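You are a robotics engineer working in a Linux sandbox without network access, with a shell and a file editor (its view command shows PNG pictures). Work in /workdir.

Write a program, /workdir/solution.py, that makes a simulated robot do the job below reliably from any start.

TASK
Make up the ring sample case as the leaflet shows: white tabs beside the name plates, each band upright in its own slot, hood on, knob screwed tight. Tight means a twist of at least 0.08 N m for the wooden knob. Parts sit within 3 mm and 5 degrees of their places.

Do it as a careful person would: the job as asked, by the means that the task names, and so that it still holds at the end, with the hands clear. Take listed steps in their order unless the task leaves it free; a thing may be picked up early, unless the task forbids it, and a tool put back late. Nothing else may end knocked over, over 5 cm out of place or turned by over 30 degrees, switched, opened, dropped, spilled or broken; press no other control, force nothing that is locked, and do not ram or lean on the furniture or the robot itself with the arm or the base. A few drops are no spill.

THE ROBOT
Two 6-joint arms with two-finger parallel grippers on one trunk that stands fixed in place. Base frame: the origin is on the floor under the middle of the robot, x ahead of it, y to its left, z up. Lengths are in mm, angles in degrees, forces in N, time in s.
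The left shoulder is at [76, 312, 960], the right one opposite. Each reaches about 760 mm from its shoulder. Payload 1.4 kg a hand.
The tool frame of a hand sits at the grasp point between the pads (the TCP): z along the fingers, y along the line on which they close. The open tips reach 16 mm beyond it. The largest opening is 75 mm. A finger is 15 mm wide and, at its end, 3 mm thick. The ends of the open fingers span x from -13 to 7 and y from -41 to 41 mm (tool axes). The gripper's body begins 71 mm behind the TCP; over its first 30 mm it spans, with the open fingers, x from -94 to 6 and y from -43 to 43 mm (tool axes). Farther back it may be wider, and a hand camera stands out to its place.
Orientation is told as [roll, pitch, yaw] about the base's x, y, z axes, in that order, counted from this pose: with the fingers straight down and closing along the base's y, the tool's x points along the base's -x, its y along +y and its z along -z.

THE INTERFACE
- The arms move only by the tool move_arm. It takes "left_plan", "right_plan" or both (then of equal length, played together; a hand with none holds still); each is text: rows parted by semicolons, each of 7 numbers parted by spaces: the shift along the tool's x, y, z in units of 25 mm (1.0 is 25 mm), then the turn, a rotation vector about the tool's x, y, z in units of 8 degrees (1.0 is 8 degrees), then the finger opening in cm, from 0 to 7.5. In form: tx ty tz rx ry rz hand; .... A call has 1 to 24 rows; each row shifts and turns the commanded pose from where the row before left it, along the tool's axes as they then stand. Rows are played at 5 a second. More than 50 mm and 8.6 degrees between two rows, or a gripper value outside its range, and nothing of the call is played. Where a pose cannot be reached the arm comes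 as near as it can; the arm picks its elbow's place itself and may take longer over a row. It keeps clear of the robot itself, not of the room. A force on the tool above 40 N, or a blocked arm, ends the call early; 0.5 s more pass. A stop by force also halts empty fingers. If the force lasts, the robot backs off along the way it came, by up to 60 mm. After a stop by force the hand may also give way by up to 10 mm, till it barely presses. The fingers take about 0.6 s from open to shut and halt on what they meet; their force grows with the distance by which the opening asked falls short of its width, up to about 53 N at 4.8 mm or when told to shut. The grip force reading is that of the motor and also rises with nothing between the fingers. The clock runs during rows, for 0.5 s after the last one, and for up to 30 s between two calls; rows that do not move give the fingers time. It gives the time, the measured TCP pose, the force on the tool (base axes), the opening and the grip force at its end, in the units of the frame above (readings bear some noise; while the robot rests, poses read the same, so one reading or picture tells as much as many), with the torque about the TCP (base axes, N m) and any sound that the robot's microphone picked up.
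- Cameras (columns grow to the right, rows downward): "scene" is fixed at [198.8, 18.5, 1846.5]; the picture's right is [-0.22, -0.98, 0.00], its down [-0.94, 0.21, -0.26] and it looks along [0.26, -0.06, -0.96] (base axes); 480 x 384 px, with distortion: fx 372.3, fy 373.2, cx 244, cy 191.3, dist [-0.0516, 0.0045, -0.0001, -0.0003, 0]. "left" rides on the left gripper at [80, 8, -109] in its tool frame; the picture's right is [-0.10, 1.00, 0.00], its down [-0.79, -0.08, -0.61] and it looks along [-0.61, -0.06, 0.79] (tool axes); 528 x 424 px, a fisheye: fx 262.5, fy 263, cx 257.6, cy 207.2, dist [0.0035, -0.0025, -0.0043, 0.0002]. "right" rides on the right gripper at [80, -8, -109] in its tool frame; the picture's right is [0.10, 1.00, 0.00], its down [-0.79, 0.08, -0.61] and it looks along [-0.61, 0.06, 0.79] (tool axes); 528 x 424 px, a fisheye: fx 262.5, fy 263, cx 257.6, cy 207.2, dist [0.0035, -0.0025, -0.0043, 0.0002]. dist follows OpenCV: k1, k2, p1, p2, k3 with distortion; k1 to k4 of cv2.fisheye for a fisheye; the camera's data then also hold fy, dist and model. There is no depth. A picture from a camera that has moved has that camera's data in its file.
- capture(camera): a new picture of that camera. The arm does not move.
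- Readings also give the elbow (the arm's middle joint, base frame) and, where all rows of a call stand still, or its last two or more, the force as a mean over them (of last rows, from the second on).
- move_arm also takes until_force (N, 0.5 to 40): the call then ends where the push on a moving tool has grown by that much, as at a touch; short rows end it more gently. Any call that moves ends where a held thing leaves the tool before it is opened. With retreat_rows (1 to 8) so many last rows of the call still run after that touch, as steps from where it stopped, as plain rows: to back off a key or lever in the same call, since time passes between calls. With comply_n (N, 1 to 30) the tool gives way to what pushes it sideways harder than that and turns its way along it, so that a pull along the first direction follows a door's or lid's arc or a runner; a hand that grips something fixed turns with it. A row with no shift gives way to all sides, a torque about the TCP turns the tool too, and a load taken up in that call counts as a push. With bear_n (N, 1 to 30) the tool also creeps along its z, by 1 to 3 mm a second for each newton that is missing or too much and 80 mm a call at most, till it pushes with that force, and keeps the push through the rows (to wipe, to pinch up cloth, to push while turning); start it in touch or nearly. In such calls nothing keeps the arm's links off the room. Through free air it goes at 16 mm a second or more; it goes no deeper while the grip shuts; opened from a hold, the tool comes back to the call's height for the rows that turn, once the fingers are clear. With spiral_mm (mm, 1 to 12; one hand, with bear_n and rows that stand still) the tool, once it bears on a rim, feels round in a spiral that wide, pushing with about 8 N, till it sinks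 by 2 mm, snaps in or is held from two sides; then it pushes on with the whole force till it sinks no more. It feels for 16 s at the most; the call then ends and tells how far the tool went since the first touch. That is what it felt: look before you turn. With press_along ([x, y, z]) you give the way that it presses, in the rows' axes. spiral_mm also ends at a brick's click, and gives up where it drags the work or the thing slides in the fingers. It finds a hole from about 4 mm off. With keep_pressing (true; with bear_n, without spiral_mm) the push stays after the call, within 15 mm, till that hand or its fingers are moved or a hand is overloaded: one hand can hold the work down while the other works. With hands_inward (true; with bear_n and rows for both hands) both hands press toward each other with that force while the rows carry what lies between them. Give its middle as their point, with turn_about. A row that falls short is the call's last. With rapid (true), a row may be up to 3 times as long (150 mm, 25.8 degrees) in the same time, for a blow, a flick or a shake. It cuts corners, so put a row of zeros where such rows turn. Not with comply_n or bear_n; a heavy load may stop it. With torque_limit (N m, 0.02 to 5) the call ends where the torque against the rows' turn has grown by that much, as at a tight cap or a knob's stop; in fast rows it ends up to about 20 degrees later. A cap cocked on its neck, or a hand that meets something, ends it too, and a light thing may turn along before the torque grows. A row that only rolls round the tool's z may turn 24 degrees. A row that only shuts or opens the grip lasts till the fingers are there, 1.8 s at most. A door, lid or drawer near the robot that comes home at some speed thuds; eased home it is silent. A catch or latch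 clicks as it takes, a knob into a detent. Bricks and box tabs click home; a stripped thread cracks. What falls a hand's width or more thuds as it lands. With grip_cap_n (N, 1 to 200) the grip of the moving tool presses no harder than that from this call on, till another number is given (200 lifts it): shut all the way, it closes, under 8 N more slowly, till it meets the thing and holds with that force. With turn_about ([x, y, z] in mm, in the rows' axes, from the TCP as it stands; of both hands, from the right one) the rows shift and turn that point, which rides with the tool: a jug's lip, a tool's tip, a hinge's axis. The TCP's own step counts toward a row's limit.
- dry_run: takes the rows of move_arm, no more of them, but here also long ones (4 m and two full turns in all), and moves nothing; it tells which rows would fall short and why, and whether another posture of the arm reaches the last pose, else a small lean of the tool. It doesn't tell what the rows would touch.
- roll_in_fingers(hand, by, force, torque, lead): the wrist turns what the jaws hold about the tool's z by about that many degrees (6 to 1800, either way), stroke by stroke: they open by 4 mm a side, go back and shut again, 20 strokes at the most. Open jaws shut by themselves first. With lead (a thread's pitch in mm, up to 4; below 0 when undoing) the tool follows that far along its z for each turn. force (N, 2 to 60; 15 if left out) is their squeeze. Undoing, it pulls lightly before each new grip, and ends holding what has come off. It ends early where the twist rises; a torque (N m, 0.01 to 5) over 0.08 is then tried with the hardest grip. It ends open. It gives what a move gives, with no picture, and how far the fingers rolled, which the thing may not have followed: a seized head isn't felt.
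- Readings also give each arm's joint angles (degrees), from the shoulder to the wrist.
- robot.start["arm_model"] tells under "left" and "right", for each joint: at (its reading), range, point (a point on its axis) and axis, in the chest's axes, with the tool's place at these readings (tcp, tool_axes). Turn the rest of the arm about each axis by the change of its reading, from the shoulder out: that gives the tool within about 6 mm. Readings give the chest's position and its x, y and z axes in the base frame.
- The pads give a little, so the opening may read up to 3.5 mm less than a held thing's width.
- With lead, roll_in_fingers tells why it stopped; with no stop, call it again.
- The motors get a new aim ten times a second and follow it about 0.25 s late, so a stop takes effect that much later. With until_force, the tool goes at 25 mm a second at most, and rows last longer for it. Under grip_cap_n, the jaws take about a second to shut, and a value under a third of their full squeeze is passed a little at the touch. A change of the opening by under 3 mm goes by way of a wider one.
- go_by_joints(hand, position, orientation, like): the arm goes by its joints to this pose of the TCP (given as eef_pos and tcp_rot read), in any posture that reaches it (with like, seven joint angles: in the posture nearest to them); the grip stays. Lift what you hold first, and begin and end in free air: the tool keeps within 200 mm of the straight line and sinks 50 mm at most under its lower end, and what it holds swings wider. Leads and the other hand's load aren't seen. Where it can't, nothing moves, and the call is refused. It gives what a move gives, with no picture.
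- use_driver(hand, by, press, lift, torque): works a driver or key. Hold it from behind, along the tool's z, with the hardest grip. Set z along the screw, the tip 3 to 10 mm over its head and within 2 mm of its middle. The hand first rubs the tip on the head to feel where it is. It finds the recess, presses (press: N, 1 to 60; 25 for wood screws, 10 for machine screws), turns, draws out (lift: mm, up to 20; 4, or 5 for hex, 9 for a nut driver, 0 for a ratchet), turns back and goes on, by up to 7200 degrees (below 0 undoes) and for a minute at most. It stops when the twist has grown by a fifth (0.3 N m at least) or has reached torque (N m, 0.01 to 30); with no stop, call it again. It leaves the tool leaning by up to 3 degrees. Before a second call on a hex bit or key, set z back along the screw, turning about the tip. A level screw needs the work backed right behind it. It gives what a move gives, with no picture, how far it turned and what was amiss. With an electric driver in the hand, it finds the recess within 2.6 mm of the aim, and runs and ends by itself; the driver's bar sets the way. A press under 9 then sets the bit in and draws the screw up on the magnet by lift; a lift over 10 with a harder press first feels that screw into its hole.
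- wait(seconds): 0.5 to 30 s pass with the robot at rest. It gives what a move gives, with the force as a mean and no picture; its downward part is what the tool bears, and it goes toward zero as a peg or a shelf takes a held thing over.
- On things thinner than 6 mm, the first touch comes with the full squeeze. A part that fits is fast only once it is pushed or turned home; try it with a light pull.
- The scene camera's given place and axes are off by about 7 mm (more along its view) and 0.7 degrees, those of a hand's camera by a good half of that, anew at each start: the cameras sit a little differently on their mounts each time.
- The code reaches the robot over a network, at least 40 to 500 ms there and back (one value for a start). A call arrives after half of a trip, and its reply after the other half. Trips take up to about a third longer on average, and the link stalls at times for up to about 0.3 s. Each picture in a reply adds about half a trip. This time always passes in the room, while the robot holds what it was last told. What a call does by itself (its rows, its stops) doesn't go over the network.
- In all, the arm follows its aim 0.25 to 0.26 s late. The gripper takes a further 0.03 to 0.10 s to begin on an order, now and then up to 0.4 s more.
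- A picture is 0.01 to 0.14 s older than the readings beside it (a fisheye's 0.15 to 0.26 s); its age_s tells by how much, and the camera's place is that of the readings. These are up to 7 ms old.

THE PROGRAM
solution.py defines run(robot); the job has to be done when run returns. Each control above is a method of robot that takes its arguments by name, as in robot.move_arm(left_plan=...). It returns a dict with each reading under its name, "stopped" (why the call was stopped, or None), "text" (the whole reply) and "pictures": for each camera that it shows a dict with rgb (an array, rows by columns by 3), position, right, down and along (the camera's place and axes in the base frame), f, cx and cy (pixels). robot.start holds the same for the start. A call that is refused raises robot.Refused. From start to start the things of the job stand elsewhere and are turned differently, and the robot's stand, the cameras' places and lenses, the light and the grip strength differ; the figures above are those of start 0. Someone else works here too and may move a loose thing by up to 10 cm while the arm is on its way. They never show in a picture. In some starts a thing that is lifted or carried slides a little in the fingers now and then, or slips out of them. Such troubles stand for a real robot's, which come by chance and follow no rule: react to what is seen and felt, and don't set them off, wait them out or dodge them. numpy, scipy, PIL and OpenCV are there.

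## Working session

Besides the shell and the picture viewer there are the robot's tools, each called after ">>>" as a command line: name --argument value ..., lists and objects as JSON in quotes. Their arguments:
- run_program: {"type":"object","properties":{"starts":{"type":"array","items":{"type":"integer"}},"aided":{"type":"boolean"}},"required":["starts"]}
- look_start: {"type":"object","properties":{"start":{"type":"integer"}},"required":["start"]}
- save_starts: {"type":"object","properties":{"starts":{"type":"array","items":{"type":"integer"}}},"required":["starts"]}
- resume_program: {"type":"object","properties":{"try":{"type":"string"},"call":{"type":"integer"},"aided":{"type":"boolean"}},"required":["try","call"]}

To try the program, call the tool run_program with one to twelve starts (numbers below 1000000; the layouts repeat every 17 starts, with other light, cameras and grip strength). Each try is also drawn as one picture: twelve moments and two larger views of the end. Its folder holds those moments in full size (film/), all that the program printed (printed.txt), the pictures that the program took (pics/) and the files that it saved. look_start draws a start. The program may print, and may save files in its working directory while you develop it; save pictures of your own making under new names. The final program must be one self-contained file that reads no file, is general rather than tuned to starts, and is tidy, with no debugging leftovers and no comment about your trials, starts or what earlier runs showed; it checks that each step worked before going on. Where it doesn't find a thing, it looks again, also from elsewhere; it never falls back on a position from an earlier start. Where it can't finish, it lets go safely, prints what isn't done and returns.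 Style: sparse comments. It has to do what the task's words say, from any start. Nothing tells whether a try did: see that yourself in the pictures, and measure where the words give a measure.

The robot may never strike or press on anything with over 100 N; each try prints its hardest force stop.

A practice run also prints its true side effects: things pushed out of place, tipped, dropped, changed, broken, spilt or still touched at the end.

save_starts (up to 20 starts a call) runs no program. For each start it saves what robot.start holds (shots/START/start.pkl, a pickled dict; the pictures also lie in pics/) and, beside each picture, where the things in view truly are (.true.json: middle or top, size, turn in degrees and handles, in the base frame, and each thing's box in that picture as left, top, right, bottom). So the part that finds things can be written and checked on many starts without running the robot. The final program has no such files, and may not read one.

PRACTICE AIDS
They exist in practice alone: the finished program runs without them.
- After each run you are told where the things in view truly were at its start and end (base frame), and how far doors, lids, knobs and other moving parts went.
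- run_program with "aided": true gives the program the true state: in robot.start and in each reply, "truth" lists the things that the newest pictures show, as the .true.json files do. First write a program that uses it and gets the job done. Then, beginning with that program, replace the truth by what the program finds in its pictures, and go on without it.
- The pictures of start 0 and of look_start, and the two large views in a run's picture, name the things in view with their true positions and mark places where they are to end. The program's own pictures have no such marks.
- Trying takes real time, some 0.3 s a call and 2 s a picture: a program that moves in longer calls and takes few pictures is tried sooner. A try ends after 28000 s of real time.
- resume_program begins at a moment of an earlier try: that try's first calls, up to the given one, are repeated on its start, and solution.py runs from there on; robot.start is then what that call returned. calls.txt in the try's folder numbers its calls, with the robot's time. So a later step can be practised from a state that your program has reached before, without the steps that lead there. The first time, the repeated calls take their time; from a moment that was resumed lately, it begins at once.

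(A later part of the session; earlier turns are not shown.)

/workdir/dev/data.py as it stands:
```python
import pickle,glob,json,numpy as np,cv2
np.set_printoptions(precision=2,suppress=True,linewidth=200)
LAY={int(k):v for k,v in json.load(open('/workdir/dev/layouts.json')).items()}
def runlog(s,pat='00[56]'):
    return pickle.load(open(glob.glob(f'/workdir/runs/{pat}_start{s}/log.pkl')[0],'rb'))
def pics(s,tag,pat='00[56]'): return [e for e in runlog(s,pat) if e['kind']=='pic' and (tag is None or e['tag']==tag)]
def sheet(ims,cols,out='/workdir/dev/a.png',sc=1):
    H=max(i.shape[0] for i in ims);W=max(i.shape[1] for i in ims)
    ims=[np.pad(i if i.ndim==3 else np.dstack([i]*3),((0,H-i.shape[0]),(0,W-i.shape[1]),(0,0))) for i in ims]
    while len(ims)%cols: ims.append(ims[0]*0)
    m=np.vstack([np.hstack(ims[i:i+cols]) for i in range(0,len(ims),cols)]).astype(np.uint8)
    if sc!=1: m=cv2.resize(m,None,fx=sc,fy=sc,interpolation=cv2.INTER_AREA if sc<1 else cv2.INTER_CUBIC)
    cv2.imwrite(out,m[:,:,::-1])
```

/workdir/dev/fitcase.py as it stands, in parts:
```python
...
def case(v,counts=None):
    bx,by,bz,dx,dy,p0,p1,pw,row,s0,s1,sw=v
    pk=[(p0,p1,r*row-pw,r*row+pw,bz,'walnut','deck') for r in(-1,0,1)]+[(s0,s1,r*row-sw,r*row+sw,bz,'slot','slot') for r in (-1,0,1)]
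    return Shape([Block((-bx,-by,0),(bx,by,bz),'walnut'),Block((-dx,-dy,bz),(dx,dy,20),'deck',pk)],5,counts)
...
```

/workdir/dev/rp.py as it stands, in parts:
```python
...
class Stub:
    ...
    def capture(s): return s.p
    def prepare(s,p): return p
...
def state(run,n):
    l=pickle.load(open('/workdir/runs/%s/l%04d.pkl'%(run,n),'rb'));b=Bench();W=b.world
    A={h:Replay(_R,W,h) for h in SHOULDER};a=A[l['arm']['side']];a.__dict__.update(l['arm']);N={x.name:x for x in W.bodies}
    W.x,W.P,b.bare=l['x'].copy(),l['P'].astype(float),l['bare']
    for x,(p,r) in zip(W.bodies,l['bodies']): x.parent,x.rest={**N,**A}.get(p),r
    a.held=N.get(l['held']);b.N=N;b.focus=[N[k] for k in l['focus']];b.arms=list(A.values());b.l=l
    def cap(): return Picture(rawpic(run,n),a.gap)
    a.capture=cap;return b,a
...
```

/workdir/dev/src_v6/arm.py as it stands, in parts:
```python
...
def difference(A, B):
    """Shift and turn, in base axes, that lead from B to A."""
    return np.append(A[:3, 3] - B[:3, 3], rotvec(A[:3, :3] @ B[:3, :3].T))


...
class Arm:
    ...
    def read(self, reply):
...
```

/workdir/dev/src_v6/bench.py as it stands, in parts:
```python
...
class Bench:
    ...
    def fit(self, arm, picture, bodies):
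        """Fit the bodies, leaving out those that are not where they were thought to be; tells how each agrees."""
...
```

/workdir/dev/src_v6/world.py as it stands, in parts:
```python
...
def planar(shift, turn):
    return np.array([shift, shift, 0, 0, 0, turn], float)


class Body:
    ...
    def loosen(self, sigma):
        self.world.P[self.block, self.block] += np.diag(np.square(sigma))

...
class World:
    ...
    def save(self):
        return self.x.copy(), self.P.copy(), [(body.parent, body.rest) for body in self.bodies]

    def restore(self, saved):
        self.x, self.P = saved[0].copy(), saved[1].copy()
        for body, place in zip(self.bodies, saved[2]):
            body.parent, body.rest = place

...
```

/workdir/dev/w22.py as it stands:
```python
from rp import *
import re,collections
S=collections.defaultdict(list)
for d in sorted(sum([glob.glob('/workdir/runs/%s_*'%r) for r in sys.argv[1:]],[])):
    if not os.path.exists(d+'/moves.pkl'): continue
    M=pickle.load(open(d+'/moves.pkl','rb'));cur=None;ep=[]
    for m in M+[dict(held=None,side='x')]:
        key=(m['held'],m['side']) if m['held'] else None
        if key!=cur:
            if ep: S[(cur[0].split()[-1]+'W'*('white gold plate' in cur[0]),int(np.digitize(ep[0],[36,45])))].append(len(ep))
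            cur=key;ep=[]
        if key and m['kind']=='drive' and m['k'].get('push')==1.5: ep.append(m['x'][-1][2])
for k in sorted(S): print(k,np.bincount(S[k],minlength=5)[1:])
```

```bash
cd /workdir; cat src/arm.py src/world.py
```

```text
# -------------------------------------------------------------------- arms

BACKLASH = np.array([0.18, 0.08, 0.02, 0.05, 0.09, 0.06])
SLACK = np.array([0.6, 0.6, 0.6, 0.15, 0.15, 0.1])
WOBBLE = np.array([0.12, 0.06, 0.04, 0.06, 0.06, 0.06])
JOINT_GAIN = np.array([0, 0.011, 0.006, -0.008, -0.005, 0])
MID_POSTURE = np.array([0, 45, 80, 55, 0, 0])
STIFFNESS = np.array([1.4, 1.4, 1.4, 0.175, 0.175, 0.175])
REST_SHARE = np.array([0.6, 0.3, 0.3, 0.4, 0.4, 0.4])
PULSE_SCATTER = np.array([0.15, 0.1, 0.12, 0.08, 0.06, 0.06])
WRIST_DELAY = np.array([0, 0, 0, 0.6, 0.6, 0.6])
JOINT_SETS = np.array([[k >> j & 1 for j in range(6)] for k in range(1, 64)], float)


class Mishap(Exception):
    """A step went wrong in a way that another try may put right."""


class Unable(Exception):
    """The job cannot be finished."""


def jacobian(side, q):
    T, points, axes = chain(side, q)
    return np.vstack([np.radians(np.cross(axes, T[:3, 3] - points).T), axes.T])


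def difference(A, B):
    """Shift and turn, in base axes, that lead from B to A."""
    return np.append(A[:3, 3] - B[:3, 3], rotvec(A[:3, :3] @ B[:3, :3].T))


def friction(side, q):
    """The middle and the half width of the band by which a joint's aim may lead without moving it."""
    T, points, axes = chain(side, q)
    centres = np.vstack([(points[1:4] + points[2:5]) / 2, points[4], apply(T, [-35, 0, -100])])
    weights = np.outer([1.4, 1.0, 0.5, 0.4, 0.7], [0, 0, -9.81e-3])
    load = np.array([np.cross(centres - points[j], weights)[max(j - 1, 0):].sum(0) @ axes[j] for j in range(6)])
    return load * [0, -0.02, -0.055, 0, -0.5, 0], [0.25, 0.1, 0.1, 0.5, 0.6, 0.55] + abs(load) * [0, 0.125, 0.15, 0.6, 0.6, 0]


class Arm:
    """One arm: its readings, the estimate of its true pose, and moves that allow for its joints' friction."""

    known = True

    def __init__(self, robot, world, side):
        self.robot, self.world, self.side = robot, world, side
        self.offsets = world.add([1.5, 0.8, 0.8, 2, 2.5, 2.5])
        self.gains = world.add([0.003, 0.005, 0.005, 0.005, 0.005, 0.001])
        self.base = world.add([3, 3, 2, 0.25, 0.25, 0])
        self.flange = world.add([1.5, 1.5, 1.5, 0.4, 0.4, 0.4])
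        self.slack = world.add(SLACK)
        self.wobble = world.add(WOBBLE)
        self.mount = CAMERA_MOUNT[side]
        self.gain = np.ones(3)
        self.q, self.lag, self.stiction = None, np.zeros(6), np.zeros((3, 6))
        self.read(robot.start)
        self.aim, self.opening = self.q.copy(), 75.0
        self.held, self.held_width = None, 0.0

    def read(self, reply):
        joints = (np.delete(reply[self.side + "_joint angles"], 2) - JOINT_ZERO) * JOINT_SIGN[self.side]
        tool = pose(reply[self.side + "_eef_pos"], from_rpy(reply[self.side + "_tcp_rot"]))
        J = jacobian(self.side, joints)
        noise = np.diag([9, 9, 9, 1.5, 1.5, 1.5])
        q = joints + J.T @ np.linalg.solve(J @ J.T + noise, difference(tool, forward(self.side, joints)))
        if self.q is not None:
            moved, strain = np.abs(q - self.q), q - self.aim
            floating = np.clip(self.lag - (q - self.q), -BACKLASH, BACKLASH) * np.where(moved > 0.1, 0.5, 1)
            self.lag = np.where(np.abs(strain) > 0.07, BACKLASH * np.sign(strain), floating)
            self.world.fade(self.slack, 0.97 * np.exp(-moved.sum() / 60), SLACK)
            self.world.fade(self.wobble, 0.9 * np.exp(-(moved / 0.2) ** 2), WOBBLE)
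        self.q, self.reply, self.gap = q, reply, reply[self.side + "_finger_gap"]

    def _frames(self):
        x = self.world.x
        base = pose(SHOULDER[self.side]) @ twist(x[self.base]) @ pose(-SHOULDER[self.side])
        return base, twist(x[self.flange] + x[self.slack]), x[self.offsets], JOINT_GAIN + x[self.gains]

    def pose_at(self, q):
        base, flange, offsets, gains = self._frames()
        return base @ forward(self.side, q + offsets + gains * (q - MID_POSTURE)) @ flange

    def solve(self, T):
        """Joint vectors of tool poses, and about how many degrees of outward lean each lacks."""
        base, flange, offsets, gains = self._frames()
        q, short = inverse(self.side, inv(base) @ T @ inv(flange))
        q = (q - offsets + gains * MID_POSTURE) / (1 + gains)
        return q, np.maximum(short / 4.4, (q[..., 3] - Q_MAX[3]) / 2)

    def within_reach(self, T, pivot=None):
        """The pose, leaned outward about the pivot or the fingertips as far as the arm's length demands."""
        pivot = apply(T, [0, 0, TIP]) if pivot is None else pivot
        axis, step = np.cross(pivot - SHOULDER[self.side], UP), 8.0
        for _ in range(18 * int(self.solve(T)[1] > 0)):
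            leaned = about(pivot, rot(axis, step)) @ T
            if self.solve(leaned)[1] > 0 and leaned[2, 2] < -0.25:
                T = leaned
            else:
                step /= 2
        return T

    def joints_for(self, T):
        return np.clip(self.solve(self.within_reach(T))[0], Q_MIN, Q_MAX)

    @property
    def links(self):
        return self.q + self.lag + self.world.x[self.wobble]

    @property
    def pose(self):
        return self.pose_at(self.links)

    @property
    def camera(self):
        return self.pose @ self.mount

    def bearing(self, point):
        x, y, _ = point - SHOULDER[self.side]
        return np.degrees(np.arctan2(y, x))

    def sensitivity(self):
        S = np.zeros((6, len(self.world.x)))
        _, points, axes = chain(self.side, self.q + self.world.x[self.offsets])
        S[:, self.offsets] = S[:, self.wobble] = np.vstack([np.radians(np.cross(points, axes).T), axes.T])
        S[:, self.gains] = S[:, self.offsets] * (self.q - MID_POSTURE)
        S[:, self.base] = adjoint(pose(SHOULDER[self.side]))
        S[:, self.flange] = S[:, self.slack] = adjoint(self.pose)
        return S

    def capture(self):
        return Picture(self.robot.capture(camera=self.side)["pictures"][self.side], self.gap)

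    def prepare(self, picture):
        mask_gripper(picture, self.mount)
        gain = table_gain(picture, self.camera)
        self.gain = self.gain if gain is None else gain
        picture.rgb = picture.rgb * self.gain.astype(np.float32)
        return picture

    def rows(self, aims):
        poses = [forward(self.side, aim) for aim in [self.aim] + aims]
        steps = [inv(a) @ b for a, b in zip(poses, poses[1:])]
        rows = [(*step[:3, 3] / 25, *rotvec(step[:3, :3]) / 8, self.opening / 10) for step in steps]
        return {self.side + "_plan": ";".join(" ".join("%.5f" % value for value in row) for row in rows)}

    def clears_body(self, T):
        """Ask the robot whether the hand can come down to a pose without meeting the robot itself."""
        aims = [*np.linspace(self.aim, self.joints_for(shifted(T, [120, 0, 100])), 6)[1:]]
        aims += [self.joints_for(raised(T, height)) for height in (36, 18, 0)]
        text = self.robot.dry_run(**self.rows(aims))["text"]
        return "robot's body" not in text or not any(row in text.split("(")[0] for row in "678")

    def play(self, aims, **options):
        """Send joint aims as rows; false if the robot ended them early."""
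        aims = [aim for a, b in zip([self.aim] + aims, aims) for aim in self.between(a, b, 49)]
        for k in range(0, len(aims), 24):
            rows, self.aim = self.rows(aims[k:k + 24]), aims[k:k + 24][-1]
            self.read(self.robot.move_arm(**rows, **options))
            ended = self.reply["stopped"] or "out of reach" in self.reply["text"] or "bear_n" in options
            if ended:
                self.aim = self.q + friction(self.side, self.q)[0]
                self.resync()
            if self.held and self.gap < 0.4 * self.held_width:
                part, self.held = self.held, None
                part.forget()
                raise Mishap("the %s slipped out of the fingers" % part.name)
            if ended:
                return False
        return True

    def resync(self):
        """Rows are relative and the robot's aim creeps away from ours; this sets it anew."""
        T = forward(self.side, self.aim)
        try:
            self.read(self.robot.go_by_joints(hand=self.side, position=T[:3, 3].tolist(), like=self.reply[self.side + "_joint angles"],
                                              orientation=to_rpy(T[:3, :3]).tolist()))
        except self.robot.Refused:
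            pass

    def between(self, start, end, stride=40.0):
        """Joint aims from start to end, at most `stride` mm and a row's turn apart."""
        count = 1
        while True:
            aims = [start + (end - start) * k / count for k in range(count + 1)]
            poses = [forward(self.side, aim) for aim in aims]
            steps = np.array([difference(a, b) for a, b in zip(poses, poses[1:])])
            worst = max(np.linalg.norm(steps[:, :3], axis=1).max() / stride, np.linalg.norm(steps[:, 3:], axis=1).max() / 8.4)
            if worst <= 1:
                return aims[1:]
            count = max(count + 1, int(count * worst))

    def leading(self, posture, sense, share=1.0):
        """The aim that leads the joints through their backlash and a share of their friction band."""
        middle, band = friction(self.side, posture)
        return posture + middle + sense * (BACKLASH + share * band)

    def drive(self, postures, stride=40.0, push=0.0, **options):
        """Go through the postures, bearing down with `push` N more than the arm's own weight needs."""
        aims, q = [], self.links
        for posture in postures:
            sense = np.clip((posture - q) / 0.08, -1, 1)
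            bearing = -push * np.degrees(jacobian(self.side, posture)[2]) / 1000 / STIFFNESS
            start = self.leading(q, sense)
            aims += ([] if aims else [start]) + self.between(start, self.leading(posture, sense) + bearing, stride)
            q = posture
        aims[1:-1] = [aim + WRIST_DELAY * (following - aim) for aim, following in zip(aims[1:], aims[2:])]
        return self.play(aims + aims[-1:] * 3 + ([] if push else [self.leading(q, sense, REST_SHARE)]), **options)

    def glide(self, target, step=8.0, **options):
        """Go straight to a pose nearby."""
        start, move = self.pose, difference(self.within_reach(target), self.pose)
        count = int(max(np.linalg.norm(move[:3]) / step, np.linalg.norm(move[3:]) / 5)) + 1
        poses = [pose(start[:3, 3] + t * move[:3], from_rotvec(t * move[3:]) @ start[:3, :3])
                 for t in np.arange(1, count + 1) / count]
        return self.drive([self.joints_for(T) for T in poses], **options)

    def rise(self, height):
        target = raised(self.pose, height)
        for _ in range(3):
            self.glide(target)
            if self.pose[2, 3] > target[2, 3] - 6:
                break
            self.resync()

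    def pressing(self, force):
        return {"bear_n": force, "press_along": (-self.pose[2, :3]).tolist()}

    def relax(self):
        self.play([self.q + friction(self.side, self.q)[0]])

    def nudge(self, step):
        """Turn joints by fractions of a degree, with one short pulse that just overcomes their friction."""
        start, band = self.links, friction(self.side, self.q)[1]
        sense = (np.sign(step) * (np.abs(step) > 0.02)).astype(int)
        kick = sense * (0.1 + self.stiction[sense, range(6)]) + step / 0.55
        peak = np.where(sense, self.leading(start, sense, 1.45) + kick, self.aim)
        before, after = (np.where(sense, self.leading(q, sense, REST_SHARE), self.aim) for q in (start, start + step))
        done = self.play([before, peak, after])
        short = sense * (start + step - self.links)
        self.stiction[sense, range(6)] += 0.8 * short + 0.08 * (short > 0.75 * np.abs(step))
        self.stiction = np.clip(self.stiction, -0.6 * band - 0.2, 0.5 * band + 0.3)
        return done

    def settle(self, target, tolerance, tries=8):
        """Trim the tool's pose till its miss, in the target's axes, is within the tolerances."""
        target = self.within_reach(target)
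        axes = np.kron(np.eye(2), target[:3, :3].T) / np.array(tolerance, float)[:, None]
        for _ in range(tries):
            miss = axes @ difference(target, self.pose)
            if np.abs(miss).max() < 1:
                return True
            J = (axes @ jacobian(self.side, self.q)) * JOINT_SETS[:, None]
            effect = np.sum(J ** 2, axis=1)
            H = J.transpose(0, 2, 1) @ J + (0.004 * effect + 0.02)[:, None] * np.eye(6)
            steps = np.linalg.solve(H, (miss @ J)[..., None])[..., 0]
            step = steps[np.argmin(effect @ PULSE_SCATTER ** 2 - np.sum(steps * (miss @ J), axis=1))]
            if not (self.nudge(step) if np.abs(step).max() < 1 else self.drive([self.links + step], stride=10)):
                return False
        return np.abs(axes @ difference(target, self.pose)).max() < 2

    def fingers(self, opening, **options):
        self.opening = opening
        return self.play([self.aim] * 2, **options)


# ------------------------------------------------------------- world model

def adjoint(T):
    """Turns a small twist in the frame T into one in the base frame."""
    R = T[:3, :3]
    return np.block([[R, np.radians(np.cross(T[:3, 3], R.T).T)], [np.zeros((3, 3)), R]])


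def planar(shift, turn):
    return np.array([shift, shift, 0, 0, 0, turn], float)


class Body:
    """A thing whose pose is estimated relative to what carries it: the table, another body or a hand."""

    def __init__(self, world, name, shape):
        self.world, self.name, self.shape = world, name, shape
        self.block = world.add(np.zeros(6))
        self.parent = self.rest = self.last = None
        world.bodies.append(self)

    def put(self, parent, rest, sigma):
        self.parent, self.rest = parent, rest
        self.world.fade(self.block, 0, sigma)

    def forget(self):
        self.last = self.pose if self.known else self.last
        self.parent = self.rest = None

    def loosen(self, sigma):
        self.world.P[self.block, self.block] += np.diag(np.square(sigma))

    @property
    def known(self):
        return self.rest is not None and (self.parent is None or self.parent.known)

    @property
    def carriers(self):
        """The body itself and the bodies under it, down to the one on the table."""
        return [self] + (self.parent.carriers if isinstance(self.parent, Body) else [])

    @property
    def load(self):
        """The body itself and all that it carries, each with its pose in the body's frame."""
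        return [(self, np.eye(4))] + [(rider, other.local @ T) for other in self.world.bodies if other.parent is self
                                      for rider, T in other.load]

    @property
    def local(self):
        return self.rest @ twist(self.world.x[self.block])

    @property
    def pose(self):
        return self.parent.pose @ self.local if self.parent else self.local

    @property
    def middle(self):
        return apply(self.pose, self.shape.middle)

    def sensitivity(self):
        S = self.parent.sensitivity() if self.parent else np.zeros((6, len(self.world.x)))
        S[:, self.block] = adjoint(self.pose)
        return S


class World:
    """A Kalman filter over the arms' calibration and the poses of all things, fed by edges in pictures."""

    def __init__(self):
        self.x, self.P = np.zeros(0), np.zeros((0, 0))
        self.bodies = []

    def add(self, sigma):
        block = slice(len(self.x), len(self.x) + len(sigma))
        self.x, self.P = np.pad(self.x, (0, len(sigma))), np.pad(self.P, (0, len(sigma)))
        self.fade(block, 0, sigma)
        return block

    def fade(self, block, keep, sigma):
        self.x[block] *= keep
        self.P.T[:, block] *= keep
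        self.P[:, block] *= keep
        self.P[block, block] += np.diag((1 - np.square(keep)) * np.square(sigma))

    def scene(self, camera, without=()):
        return [(body.shape, inv(camera) @ body.pose) for body in self.bodies if body.known and body not in without]

    def _solve(self, prior, H, g):
        P = np.linalg.solve(np.eye(len(prior)) + self.P @ H, self.P)
        self.x = prior + P @ (g + H @ (self.x - prior))
        return (P + P.T) / 2

    def _offset(self, arm, body):
        """The gradient of the body's twist in the camera's frame."""
        return adjoint(inv(arm.camera)) @ (body.sensitivity() - arm.sensitivity())

    def spread(self, arm, body):
        """The angle, in radians, by which the body's outline may be off as the camera sees it."""
        G, middle = self._offset(arm, body), apply(inv(arm.camera), body.middle)
        swing = np.cross(middle, G[:3].T + np.radians(np.cross(G[3:].T, middle))).T / (middle @ middle)
        G = np.vstack([swing, np.radians(G[3:]) * 0.7 * body.shape.radius / np.linalg.norm(middle)])
        return np.sqrt(np.linalg.eigvalsh(G @ self.P @ G.T)[-1])

    def sighted(self, arm, body, T):
        """Take in that the body appears at T; false if the uncertainty is too small to explain that."""
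        point = apply(T, body.shape.middle)
        ray, S = point - arm.camera[:3, 3], body.sensitivity() - arm.sensitivity()
        shift = S[:3] + np.radians(np.cross(S[3:].T, point)).T
        G = np.vstack([shift[:2] - np.outer(ray[:2] / ray[2], shift[2]), S[5]])
        miss = np.append((point - body.middle)[:2], rotvec(T[:3, :3] @ body.pose[:3, :3].T)[2])
        weight = np.linalg.inv(G @ self.P @ G.T + np.diag([16, 16, 25]))
        if miss @ weight @ miss > 14:
            return False
        gain = self.P @ G.T @ weight
        self.x, self.P = self.x + gain @ miss, self.P - gain @ G @ self.P
        return True

    def tie(self, arm, body):
        """Let a body that was placed by an arm's pictures share that arm's errors."""
        A = np.eye(len(self.x))
        A[body.block] += np.linalg.solve(adjoint(body.pose), arm.sensitivity())
        self.P = A @ self.P @ A.T

    def save(self):
        return self.x.copy(), self.P.copy(), [(body.parent, body.rest) for body in self.bodies]

    def restore(self, saved):
        self.x, self.P = saved[0].copy(), saved[1].copy()
        for body, place in zip(self.bodies, saved[2]):
            body.parent, body.rest = place

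    def fit(self, arm, picture, bodies):
        """Bring the bodies' edges onto the picture's; tells for each how well it fits, if enough of it shows."""
        prior = self.x.copy()
        widest = {body: np.clip(2.5 * picture.focal[0] * self.spread(arm, body) + 3, 5, 22) for body in bodies}
        for share in (1, 0.55, 0.3, 0) if max(widest.values()) > 10 else (1, 0.5, 0):
            camera = arm.camera
            scene = self.scene(camera)
            reach = {body: max(3, round(share * widest[body])) for body in bodies}
            matches = {body: [Matches(picture, solid, inv(camera) @ body.pose, scene, reach[body])
                              for solid in body.shape.solids] for body in bodies}
            offsets = {body: self._offset(arm, body) for body in bodies}
            for tightness in (0.8, 0.55, 0.4, 0.3):
                H, g, camera = np.zeros_like(self.P), np.zeros_like(self.x), arm.camera
                for body in bodies:
                    T, G, scale = inv(camera) @ body.pose, offsets[body], tightness * reach[body]
                    for match in matches[body]:
                        miss, weight, P, J = match.residuals(T, scale)
                        J = np.hstack([J, np.radians(np.cross(P, J))])
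                        weighted = J.T * weight / (match.variance * max(1, scale))
                        H += G.T @ (weighted @ J) @ G
                        g += G.T @ (weighted @ miss)
                covariance = self._solve(prior, H, g)
        self.P = covariance
        return {body: self._agreement(matches[body], inv(arm.camera) @ body.pose) for body in bodies
                if sum(len(match.points) for match in matches[body]) > 5 + 0.3 * body.shape.radius}

    @staticmethod
    def _agreement(matches, T):
        """The share of edge points that found their edge, along the direction in which it is least."""
        found, sought = 1.2 * np.eye(2), 2 * np.eye(2)
        for match in matches:
            _, weight, _, J = match.residuals(T, 1.5)
            J = J[:, :2] / np.linalg.norm(J[:, :2], axis=1, keepdims=True)
            found += J.T * weight @ J
            sought += J.T * match.trust @ J
        return np.linalg.eigvals(np.linalg.solve(sought, found)).real.min()
```

```bash
cd /workdir/dev; cat rp.py; cat ../src/cam.py ../src/grip.py; cat ed.py; cat mm.py
```

```text
from lib import *
import glob,json,time,sys
np.set_printoptions(precision=1, suppress=True, linewidth=200)
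def rawpic(run,n):
    d='/workdir/runs/'+run
    caps=[int(l.split()[0]) for l in open(d+'/calls.txt') if l.split()[-1]=='capture']
    fs=sorted([f for f in glob.glob(d+'/pics/*.png')],key=lambda f:int(os.path.basename(f).split('_')[0]))
    f=fs[len(fs)-len(caps)+caps.index(n)] if len(fs)>=len(caps)-caps.index(n) else None
    j=json.load(open(f[:-4]+'.json'));j['rgb']=cv2.imread(f)[:,:,::-1].copy();return j
def old(run,n):
    l=pickle.load(open('/workdir/runs/%s/l%04d.pkl'%(run,n),'rb'))
    p=Picture(rawpic(run,n));p.gap=l['gap'];mask_gripper(p,l['mount']);p.rgb=p.rgb*l['gain'].astype(np.float32)
    return l,p
class Stub:
    known=True;held=None
    def __init__(s,W,l,p):
        s.world=W;s.mount=l['mount'];s.T=l['camera']@inv(s.mount);s.b=W.add([2,2,2,.6,.6,.6]);s.p=p;s.gap=l['gap']
    pose=property(lambda s:s.T@twist(s.world.x[s.b]))
    camera=property(lambda s:s.pose@s.mount)
    def sensitivity(s):
        S=np.zeros((6,len(s.world.x)));S[:,s.b]=adjoint(s.pose);return S
    def capture(s): return s.p
    def prepare(s,p): return p
def oldstate(run,n):
    l,p=old(run,n);b=Bench();a=Stub(b.world,l,p)
    for x in b.world.bodies:
        if x.name not in l['poses']: continue
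        T=l['poses'][x.name]
        if x.name==l['held']: x.put(a,inv(a.pose)@T,[1,.3,1,1,1,1]);a.held=x
        elif isinstance(x,Part) and x.holder.known and np.linalg.norm((x.holder.pose@x.seat-T)[:3,3])<8: x.put(x.holder,inv(x.holder.pose)@T,[.2]*6)
        else: x.put(None,T,planar(1,.5))
    return b,a,p
def overlay(W,a,p,bodies,sc=2):
    im=np.clip(cv2.resize(p.rgb,None,fx=sc,fy=sc,interpolation=cv2.INTER_CUBIC),0,255);cam=a.camera;S=W.scene(cam)
    for b in bodies:
        for so in b.shape.solids:
            T=inv(cam)@b.pose;m=Matches(p,so,T,S,3);r,w,P,J=m.residuals(T,1.2)
            for x,ww in zip(p.project(P),w/m.trust): cv2.circle(im,(int((x[0]+.5)*sc),int((x[1]+.5)*sc)),1,(0,255,255) if ww>.3 else (255,0,0),-1)
    return im
class Replay(Arm):
    def read(s,r): s.q=np.zeros(6)
class _R: start=None
def state(run,n):
    l=pickle.load(open('/workdir/runs/%s/l%04d.pkl'%(run,n),'rb'));b=Bench();W=b.world
    A={h:Replay(_R,W,h) for h in SHOULDER};a=A[l['arm']['side']];a.__dict__.update(l['arm']);N={x.name:x for x in W.bodies}
    W.x,W.P,b.bare=l['x'].copy(),l['P'].astype(float),l['bare']
    for x,(p,r) in zip(W.bodies,l['bodies']): x.parent,x.rest={**N,**A}.get(p),r
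    a.held=N.get(l['held']);b.N=N;b.focus=[N[k] for k in l['focus']];b.arms=list(A.values());b.l=l
    def cap(): return Picture(rawpic(run,n),a.gap)
    a.capture=cap;return b,a
def looks(run): return sorted(int(f[-8:-4]) for f in glob.glob('/workdir/runs/%s/l*.pkl'%run))


# ---------------------------------------------------------------- pictures

class Picture:
    """One frame of a hand's camera, with its fisheye lens and the fingers' opening."""

    def __init__(self, data, gap):
        self.rgb, self.gap = np.asarray(data["rgb"], np.float32), gap
        self.height, self.width = self.rgb.shape[:2]
        self.focal = np.array([data["f"], data["fy"]], float)
        self.centre = np.array([data["cx"], data["cy"]], float)
        self.dist = np.asarray(data["dist"], float)
        self.usable = np.zeros((self.height, self.width), np.uint8)
        self.usable[3:-3, 3:-3] = 1
        v, u = np.indices(self.usable.shape)
        self.usable[np.hypot(u - self.centre[0], v - self.centre[1]) > 1.02 * self.focal[0]] = 0

    def _radial(self, angle):
        k, a2 = self.dist, np.minimum(angle, 1.6) ** 2
        return 1 + a2 * (k[0] + a2 * (k[1] + a2 * (k[2] + a2 * k[3])))

    def project(self, P):
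        """Pixels of points given in the camera's frame."""
        P = np.asarray(P, float)
        side = np.maximum(np.hypot(P[..., 0], P[..., 1]), 1e-9)
        angle = np.arctan2(side, P[..., 2])
        return P[..., :2] * (angle * self._radial(angle) / side)[..., None] * self.focal + self.centre

    def rays(self, pixels):
        xy = (np.asarray(pixels, float) - self.centre) / self.focal
        angle = seen = np.maximum(np.linalg.norm(xy, axis=-1), 1e-9)
        for _ in range(5):
            angle = seen / self._radial(angle)
        return np.concatenate([xy * (np.sin(angle) / seen)[..., None], np.cos(angle)[..., None]], -1)

    def sample(self, pixels, image=None, how=cv2.INTER_LINEAR):
        image = self.rgb if image is None else image
        pixels = np.asarray(pixels, np.float32)
        flat = pixels.reshape(-1, 2)
        grid = np.pad(flat, ((0, 512 - len(flat) % 512), (0, 0))).reshape(-1, 512, 2)
        values = cv2.remap(image, grid, None, how, borderMode=cv2.BORDER_REPLICATE)
        return values.reshape((-1,) + image.shape[2:])[:len(flat)].reshape(pixels.shape[:-1] + image.shape[2:])

    def sees(self, pixels):
        return self.sample(pixels, self.usable, cv2.INTER_NEAREST) > 0

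    def profiles(self, pixels, normals, reach):
        """Colours across edges, at half-pixel steps up to `reach` pixels to either side."""
        steps = np.arange(-2 * reach, 2 * reach + 1) / 2.0
        along = normals[:, ::-1] * [1, -1]
        grid = pixels[:, None, None] + steps[:, None, None] * normals[:, None, None] \
            + np.array([-1.2, 0, 1.2])[:, None] * along[:, None, None]
        return steps, self.sample(grid, how=cv2.INTER_CUBIC).mean(2)


def peaks(steps, response, count):
    """Offsets and heights of the strongest local maxima in each row."""
    a, b, c = response[:, :-2], response[:, 1:-1], response[:, 2:]
    height = np.where((b > a) & (b >= c), b, 0)
    best = np.argsort(-height, axis=1)[:, :count]
    a, b, c, height = (np.take_along_axis(v, best, 1) for v in (a, b, c, height))
    fine = np.clip(0.5 * (a - c) / np.minimum(a - 2 * b + c, -1e-6), -0.5, 0.5)
    return steps[best + 1] + fine * (steps[1] - steps[0]), height


def slope(profile, blur=1.4):
    return 2 * ndimage.gaussian_filter1d(profile, blur, axis=1, order=1, mode="nearest")


def twist(x):
    return pose(x[:3], from_rotvec(x[3:]))


def edge_geometry(picture, P, tangents):
    """Pixels and unit normals of edge points, and the normal's pixel shift per mm of the point."""
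    pixels = picture.project(P)
    J = np.stack([picture.project(P + 0.05 * e) - pixels for e in np.eye(3)], -1) / 0.05
    t = np.einsum("nij,nj->ni", J, tangents)
    normals = t[:, ::-1] * [1, -1] / np.maximum(np.linalg.norm(t, axis=1), 1e-9)[:, None]
    return pixels, normals, np.einsum("ni,nij->nj", normals, J)


# ----------------------------------------------------------------- gripper
# Outline of a finger as its camera sees it: tool x, distance from the pad, tool z.

FINGER_OUTLINE = np.array([[-48.65, 2.16, -33.53], [-17.1, -0.03, 1.02], [-3, -0.03, 16.81], [7.89, -0.03, 12.55],
                           [7.89, 1.75, 12.55], [8.41, 6.31, -14.62], [7.79, 22.47, -51.63]])
PAD_OUTLINE = np.array([[-48.7, 0, -33.5], [-17, 0, 1], [-9, 0, 16.8], [4, 0, 16.8], [7.5, 0, 8], [8, 0, -15]])
TIP = 16.8
CAMERA_MOUNT = {"left": pose([80, 8, -110], from_rotvec([-28.42, -31.35, 91.79])),
                "right": pose([80, -8, -110], from_rotvec([-30.54, -27.70, 81.13]))}


def finger_edges(gap):
    points, tangents = [], []
    for side in (1, -1):
        outline = (FINGER_OUTLINE + [0, gap / 2, 0]) * [1, side, 1]
        for k, count in enumerate((11, 4, 2, 1, 6, 13)):
            if k > 2 or gap > 28:
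                t = (np.arange(count)[:, None] + 1) / (count + 1)
                points.append(outline[k] + t * (outline[k + 1] - outline[k]))
                tangents.append(np.tile(side * (outline[k + 1] - outline[k]), (count, 1)))
    return np.vstack(points), np.vstack(tangents)


def finger_matches(picture, mount, reach):
    points, tangents = finger_edges(picture.gap)
    P = apply(inv(mount), points)
    pixels, normals, J = edge_geometry(picture, P, tangents @ mount[:3, :3])
    steps, profile = picture.profiles(pixels, normals, reach)
    green = profile[..., 1]
    dark = np.median(picture.sample(pixels - 6 * normals)[:, 1])
    from_finger = np.roll(green, 4, axis=1) < 1.6 * dark + 10
    offset, height = peaks(steps, slope(green) * (0.1 + from_finger), 1)
    near = np.abs(steps - offset) < 1.3
    offset, height = peaks(steps, np.where(near, slope(green), -1.0), 1)
    return pixels, normals, np.hstack([J, np.radians(np.cross(P, J))]), offset[:, 0], height[:, 0]


def find_mount(side, pictures):
    """Where the camera sits on the hand, from the fingers' outline in its pictures."""
    mount = CAMERA_MOUNT[side]
    for span, step, width in ((9, 1.5, 3.0), (2, 0.5, 1.5)):
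        line = np.arange(-span, span + 0.1, step)
        shifts = np.stack(np.meshgrid(line, line, 2 * line), -1).reshape(-1, 3)
        score = 0
        for picture in pictures:
            points, tangents = finger_edges(picture.gap)
            P = apply(inv(mount), points)
            normals = edge_geometry(picture, P, tangents @ mount[:3, :3])[1]
            pixels = picture.project(P - shifts[:, None])
            green = np.log(picture.rgb[..., 1] + 10)
            inside = picture.sample(pixels - width * normals, green)
            contrast = picture.sample(pixels + width * normals, green) - inside
            score = score + np.clip(contrast, -0.3, 0.6).sum(1)
        mount = mount @ pose(shifts[np.argmax(score)])
    stiffness = np.diag(1 / np.array([3, 3, 7, 0.25, 0.25, 0.25]) ** 2)
    for scale in (2, 1, 0.5, 0.4, 0.4):
        away = inv(CAMERA_MOUNT[side]) @ mount
        H, g = stiffness.copy(), -stiffness @ np.append(away[:3, 3], rotvec(away[:3, :3]))
        for picture in pictures:
            _, _, J, offset, height = finger_matches(picture, mount, 5)
            weight = 2 * (height > 3) / (1 + (offset / scale) ** 2) ** 2
            H += J.T @ (J * weight[:, None])
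            g -= J.T @ (offset * weight)
        mount = mount @ twist(np.linalg.solve(H, g))
    return mount


def corners(lo, hi):
    return np.array([[x, y, z] for x in (lo[0], hi[0]) for y in (lo[1], hi[1]) for z in (lo[2], hi[2])], float)


def mask_gripper(picture, mount):
    finger = np.vstack([FINGER_OUTLINE, [[8, 29, -62], [8, 29, -76], [8, 1, -76], [-90, 2, -62], [-90, 29, -62]]])
    parts = [(finger + [0, picture.gap / 2, 0]) * [1, side, 1] for side in (1, -1)]
    parts += [corners((-94, y, -130), (8, y + 16, -57)) for y in range(-48, 48, 16)]
    mask = np.zeros_like(picture.usable)
    for part in parts:
        pixels = np.round(picture.project(apply(inv(mount), part))).astype(np.int32)
        cv2.fillConvexPoly(mask, cv2.convexHull(pixels), 1)
    picture.usable[cv2.dilate(mask, np.ones((5, 5), np.uint8)) > 0] = 0
def sub(f,a,b):
    f='/workdir/'+f;s=open(f).read();assert a in s,(f,a);open(f,'w').write(s.replace(a,b))
def cut(f,a,b,new):
    f='/workdir/'+f;s=open(f).read();i=s.index(a);j=s.index(b,i) if b else len(s);open(f,'w').write(s[:i]+new+s[j:])
import sys,cv2,numpy as np,os
# usage: mm.py out cols scale [crop=x0,y0,x1,y1] [rot] files
out=sys.argv[1];cols=int(sys.argv[2]);sc=float(sys.argv[3]);fs=sys.argv[4:]
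crop=None;rot=False
while fs[0].startswith('crop=') or fs[0]=='rot':
    if fs[0]=='rot': rot=True
    else: crop=[int(v) for v in fs[0][5:].split(',')]
    fs=fs[1:]
ims=[]
for f in fs:
    im=cv2.imread(f)
    if crop: im=im[crop[1]:crop[3],crop[0]:crop[2]]
    if rot: im=im[::-1,::-1]
    im=cv2.resize(im,None,fx=sc,fy=sc,interpolation=cv2.INTER_CUBIC if sc>=1 else cv2.INTER_AREA)
    cv2.putText(im,os.path.basename(f)[:-4],(5,15),0,0.5,(0,255,255),1)
    ims.append(im)
H=max(i.shape[0] for i in ims);W=max(i.shape[1] for i in ims)
ims=[np.pad(i,((0,H-i.shape[0]),(0,W-i.shape[1]),(0,0))) for i in ims]
while len(ims)%cols: ims.append(ims[0]*0)
cv2.imwrite(out,np.vstack([np.hstack(ims[i:i+cols]) for i in range(0,len(ims),cols)]))
```

```bash
cd /workdir/dev; cat > w27.py <<'E'
import re,glob,sys
for d in sorted(glob.glob('../runs/0[34][0-9]_*')):
    if d[8:11]<'034': continue
    try: L=open(d+'/out.txt').read().split('\n')
    except: continue
    on=False;c={};mx={};cur=''
    for l in L:
        if l.startswith('====='):
            cur=l
            if 'plate' in l or 'band' in l: on=True
            if 'hood' in l: on=False
        if on and l.startswith(' look'):
            v=dict((k,float(x)) for k,x in re.findall(r'(\w+):(\d\.\d+)',l))
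            if v.get('base',0)>=.27:
                for b in('gbar','rbar','bbar'):
                    if b in v:
                        c[b]=c.get(b,0)+1 if v[b]<.27 else 0
                        if c[b]>mx.get(b,(0,))[0]: mx[b]=(c[b],l.split()[1])
    if mx: print(d[8:],mx)
E
python w27.py
```

```text
034_start153 {'rbar': (17, '707'), 'gbar': (4, '656')}
034_start155 {'gbar': (4, '540'), 'bbar': (5, '564'), 'rbar': (1, '543')}
034_start157 {'gbar': (1, '302'), 'bbar': (2, '403'), 'rbar': (4, '414')}
034_start158 {'gbar': (1, '514'), 'rbar': (1, '514'), 'bbar': (1, '514')}
034_start159 {'gbar': (1, '297'), 'bbar': (6, '392'), 'rbar': (1, '512')}
034_start160 {'gbar': (3, '529'), 'bbar': (1, '539')}
034_start161 {'bbar': (4, '329'), 'gbar': (1, '461'), 'rbar': (1, '461')}
034_start162 {'bbar': (2, '493'), 'rbar': (1, '493')}
034_start163 {'gbar': (1, '373'), 'bbar': (1, '678'), 'rbar': (1, '684')}
034_start164 {'bbar': (1, '482')}
040_start165 {'gbar': (2, '626'), 'bbar': (7, '558'), 'rbar': (3, '544')}
040_start166 {'bbar': (6, '449'), 'gbar': (2, '587')}
040_start167 {'rbar': (2, '570'), 'bbar': (2, '593')}
040_start168 {'gbar': (6, '525'), 'rbar': (1, '569'), 'bbar': (2, '572')}
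040_start169 {'rbar': (2, '628')}
040_start171 {'rbar': (1, '420')}
041_start172 {'gbar': (101, '1476'), 'rbar': (2, '633'), 'bbar': (2, '633')}
041_start173 {'bbar': (2, '486'), 'rbar': (5, '572')}
041_start174 {'bbar': (5, '513'), 'rbar': (13, '620'), 'gbar': (5, '855')}
041_start175 {'gbar': (1, '561'), 'rbar': (1, '561'), 'bbar': (1, '561')}
041_start176 {'gbar': (1, '313'), 'rbar': (1, '536'), 'bbar': (1, '572')}
041_start177 {'gbar': (4, '623'), 'bbar': (3, '424'), 'rbar': (7, '529')}
041_start178 {'bbar': (3, '376'), 'rbar': (1, '532')}
041_start179 {'bbar': (1, '488'), 'rbar': (1, '588'), 'gbar': (3, '710')}
041_start180 {'gbar': (1, '401'), 'bbar': (3, '476'), 'rbar': (2, '750')}
041_start186 {'bbar': (4, '494'), 'gbar': (2, '769')}
```

```bash
cd /workdir/dev; cat lib.py | head -20; cat > w28.py <<'E'
from rp import *
for run,n,nm in [('041_start174',620,'red bar'),('034_start153',707,'red bar'),('040_start165',558,'blue bar'),('041_start177',529,'red bar'),('040_start168',525,'green bar'),('040_start166',449,'blue bar'),('041_start174',855,'green bar'),('041_start173',572,'red bar'),('041_start172',579,'green bar')]:
    b,a=state(run,n);bar=b.N[nm];l0=bar.local
    p=a.prepare(a.capture());bodies=[b.case,*b.bars.values()]
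    b.case.loosen(planar(.3,.15))
    s=b.world.save();v0=b.world.fit(a,p,bodies);b.world.restore(s)
    for x in b.bars.values(): x.loosen(planar(.6,.4))
    v1=b.world.fit(a,p,bodies)
    print(run,n,nm,[x.name for x in b.focus],['%.2f'%v for v in v0.values()],['%.2f'%v for v in v1.values()],difference(bar.local,l0),b.world.x[bar.block])
E
OMP_NUM_THREADS=1 python w28.py; python mm.py a.png 2 0.75 ../runs/041_start174/o0620.jpg ../runs/034_start153/o0707.jpg ../runs/040_start165/o0558.jpg ../runs/041_start177/o0529.jpg; python w22.py 041
```

```text
import os
from data import *
for _f in open('/workdir/dev/order').read().split():
    _p=f'/workdir/src/{_f}.py'
    if os.path.exists(_p): exec(compile(open(_p).read(),_p,'exec'))
041_start174 620 red bar ['red bar', 'medium yellow gold band'] ['0.45', '0.58', '0.09', '0.73'] ['0.48', '0.61', '0.63', '0.78'] [-1.7  0.9  0.   0.  -0.  -0.1] [-1.2  0.7  0.6  0.3  0.5 -0.1]
034_start153 707 red bar ['green bar', 'narrow white gold band'] ['0.57', '0.43', '0.25', '0.71'] ['0.58', '0.56', '0.69', '0.71'] [-1.2 -0.1  0.  -0.  -0.  -0.2] [-0.8  0.4  0.6  0.1  0.3 -0.3]
040_start165 558 blue bar [] ['0.57', '0.52', '0.18', '0.24'] ['0.58', '0.52', '0.19', '0.29'] [ 0.6 -0.2 -0.   0.   0.  -0.1] [ 0.1 -0.1  0.3 -0.2  0.6 -0.3]
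041_start177 529 red bar [] ['0.55', '0.58', '0.24', '0.59'] ['0.59', '0.62', '0.45', '0.58'] [-0.5  1.1 -0.  -0.   0.   0. ] [-0.9  0.6  0.7  0.   0.4  0.1]
040_start168 525 green bar ['green bar', 'medium white gold band'] ['0.55', '0.25', '0.54', '0.63'] ['0.57', '0.64', '0.60', '0.70'] [-1.1 -0.6  0.  -0.  -0.  -0.2] [-1.  -0.9  0.8 -0.1  0.1 -0.4]
040_start166 449 blue bar ['red bar', 'medium yellow gold band'] ['0.49', '0.57', '0.57', '0.11'] ['0.53', '0.60', '0.71', '0.55'] [-1.1 -0.4  0.   0.  -0.   0. ] [-1.  -0.7  0.5  0.1  0.4 -0.2]
041_start174 855 green bar [] ['0.76', '0.26', '0.43', '0.45'] ['0.78', '0.28', '0.46', '0.50'] [ 0.9  0.   0.  -0.  -0.  -0.1] [ 0.  -0.8  0.8  0.2  0.4 -0.1]
041_start173 572 red bar ['red bar', 'narrow yellow gold band'] ['0.39', '0.69', '0.13', '0.63'] ['0.47', '0.71', '0.48', '0.60'] [-1.4  0.1  0.   0.   0.   0.1] [-1.  -0.1  0.6 -0.   0.1  0.2]
041_start172 579 green bar ['green bar', 'medium white gold band'] ['0.48', '0.39', '0.62', '0.56'] ['0.49', '0.55', '0.63', '0.58'] [ 0.8  0.2  0.  -0.  -0.   0.1] [-0.3 -0.6  0.8  0.1  0.3  0.1]
('band', 0) [1 1 0 0]
('band', 1) [2 0 0 0]
('band', 2) [102   7   1   1   4]
('bar', 0) [1 0 0 0]
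('bar', 1) [1 0 0 0]
('bar', 2) [32  2  0  0]
('hood', 0) [2 0 0 0]
('hood', 1) [2 0 0 0]
('hood', 2) [7 1 0 0]
('knob', 1) [1 0 0 0]
('knob', 2) [8 0 1 1]
('plate', 2) [21  2  0  1]
('plateW', 1) [1 0 0 0]
('plateW', 2) [10  1  0  0  1]
```

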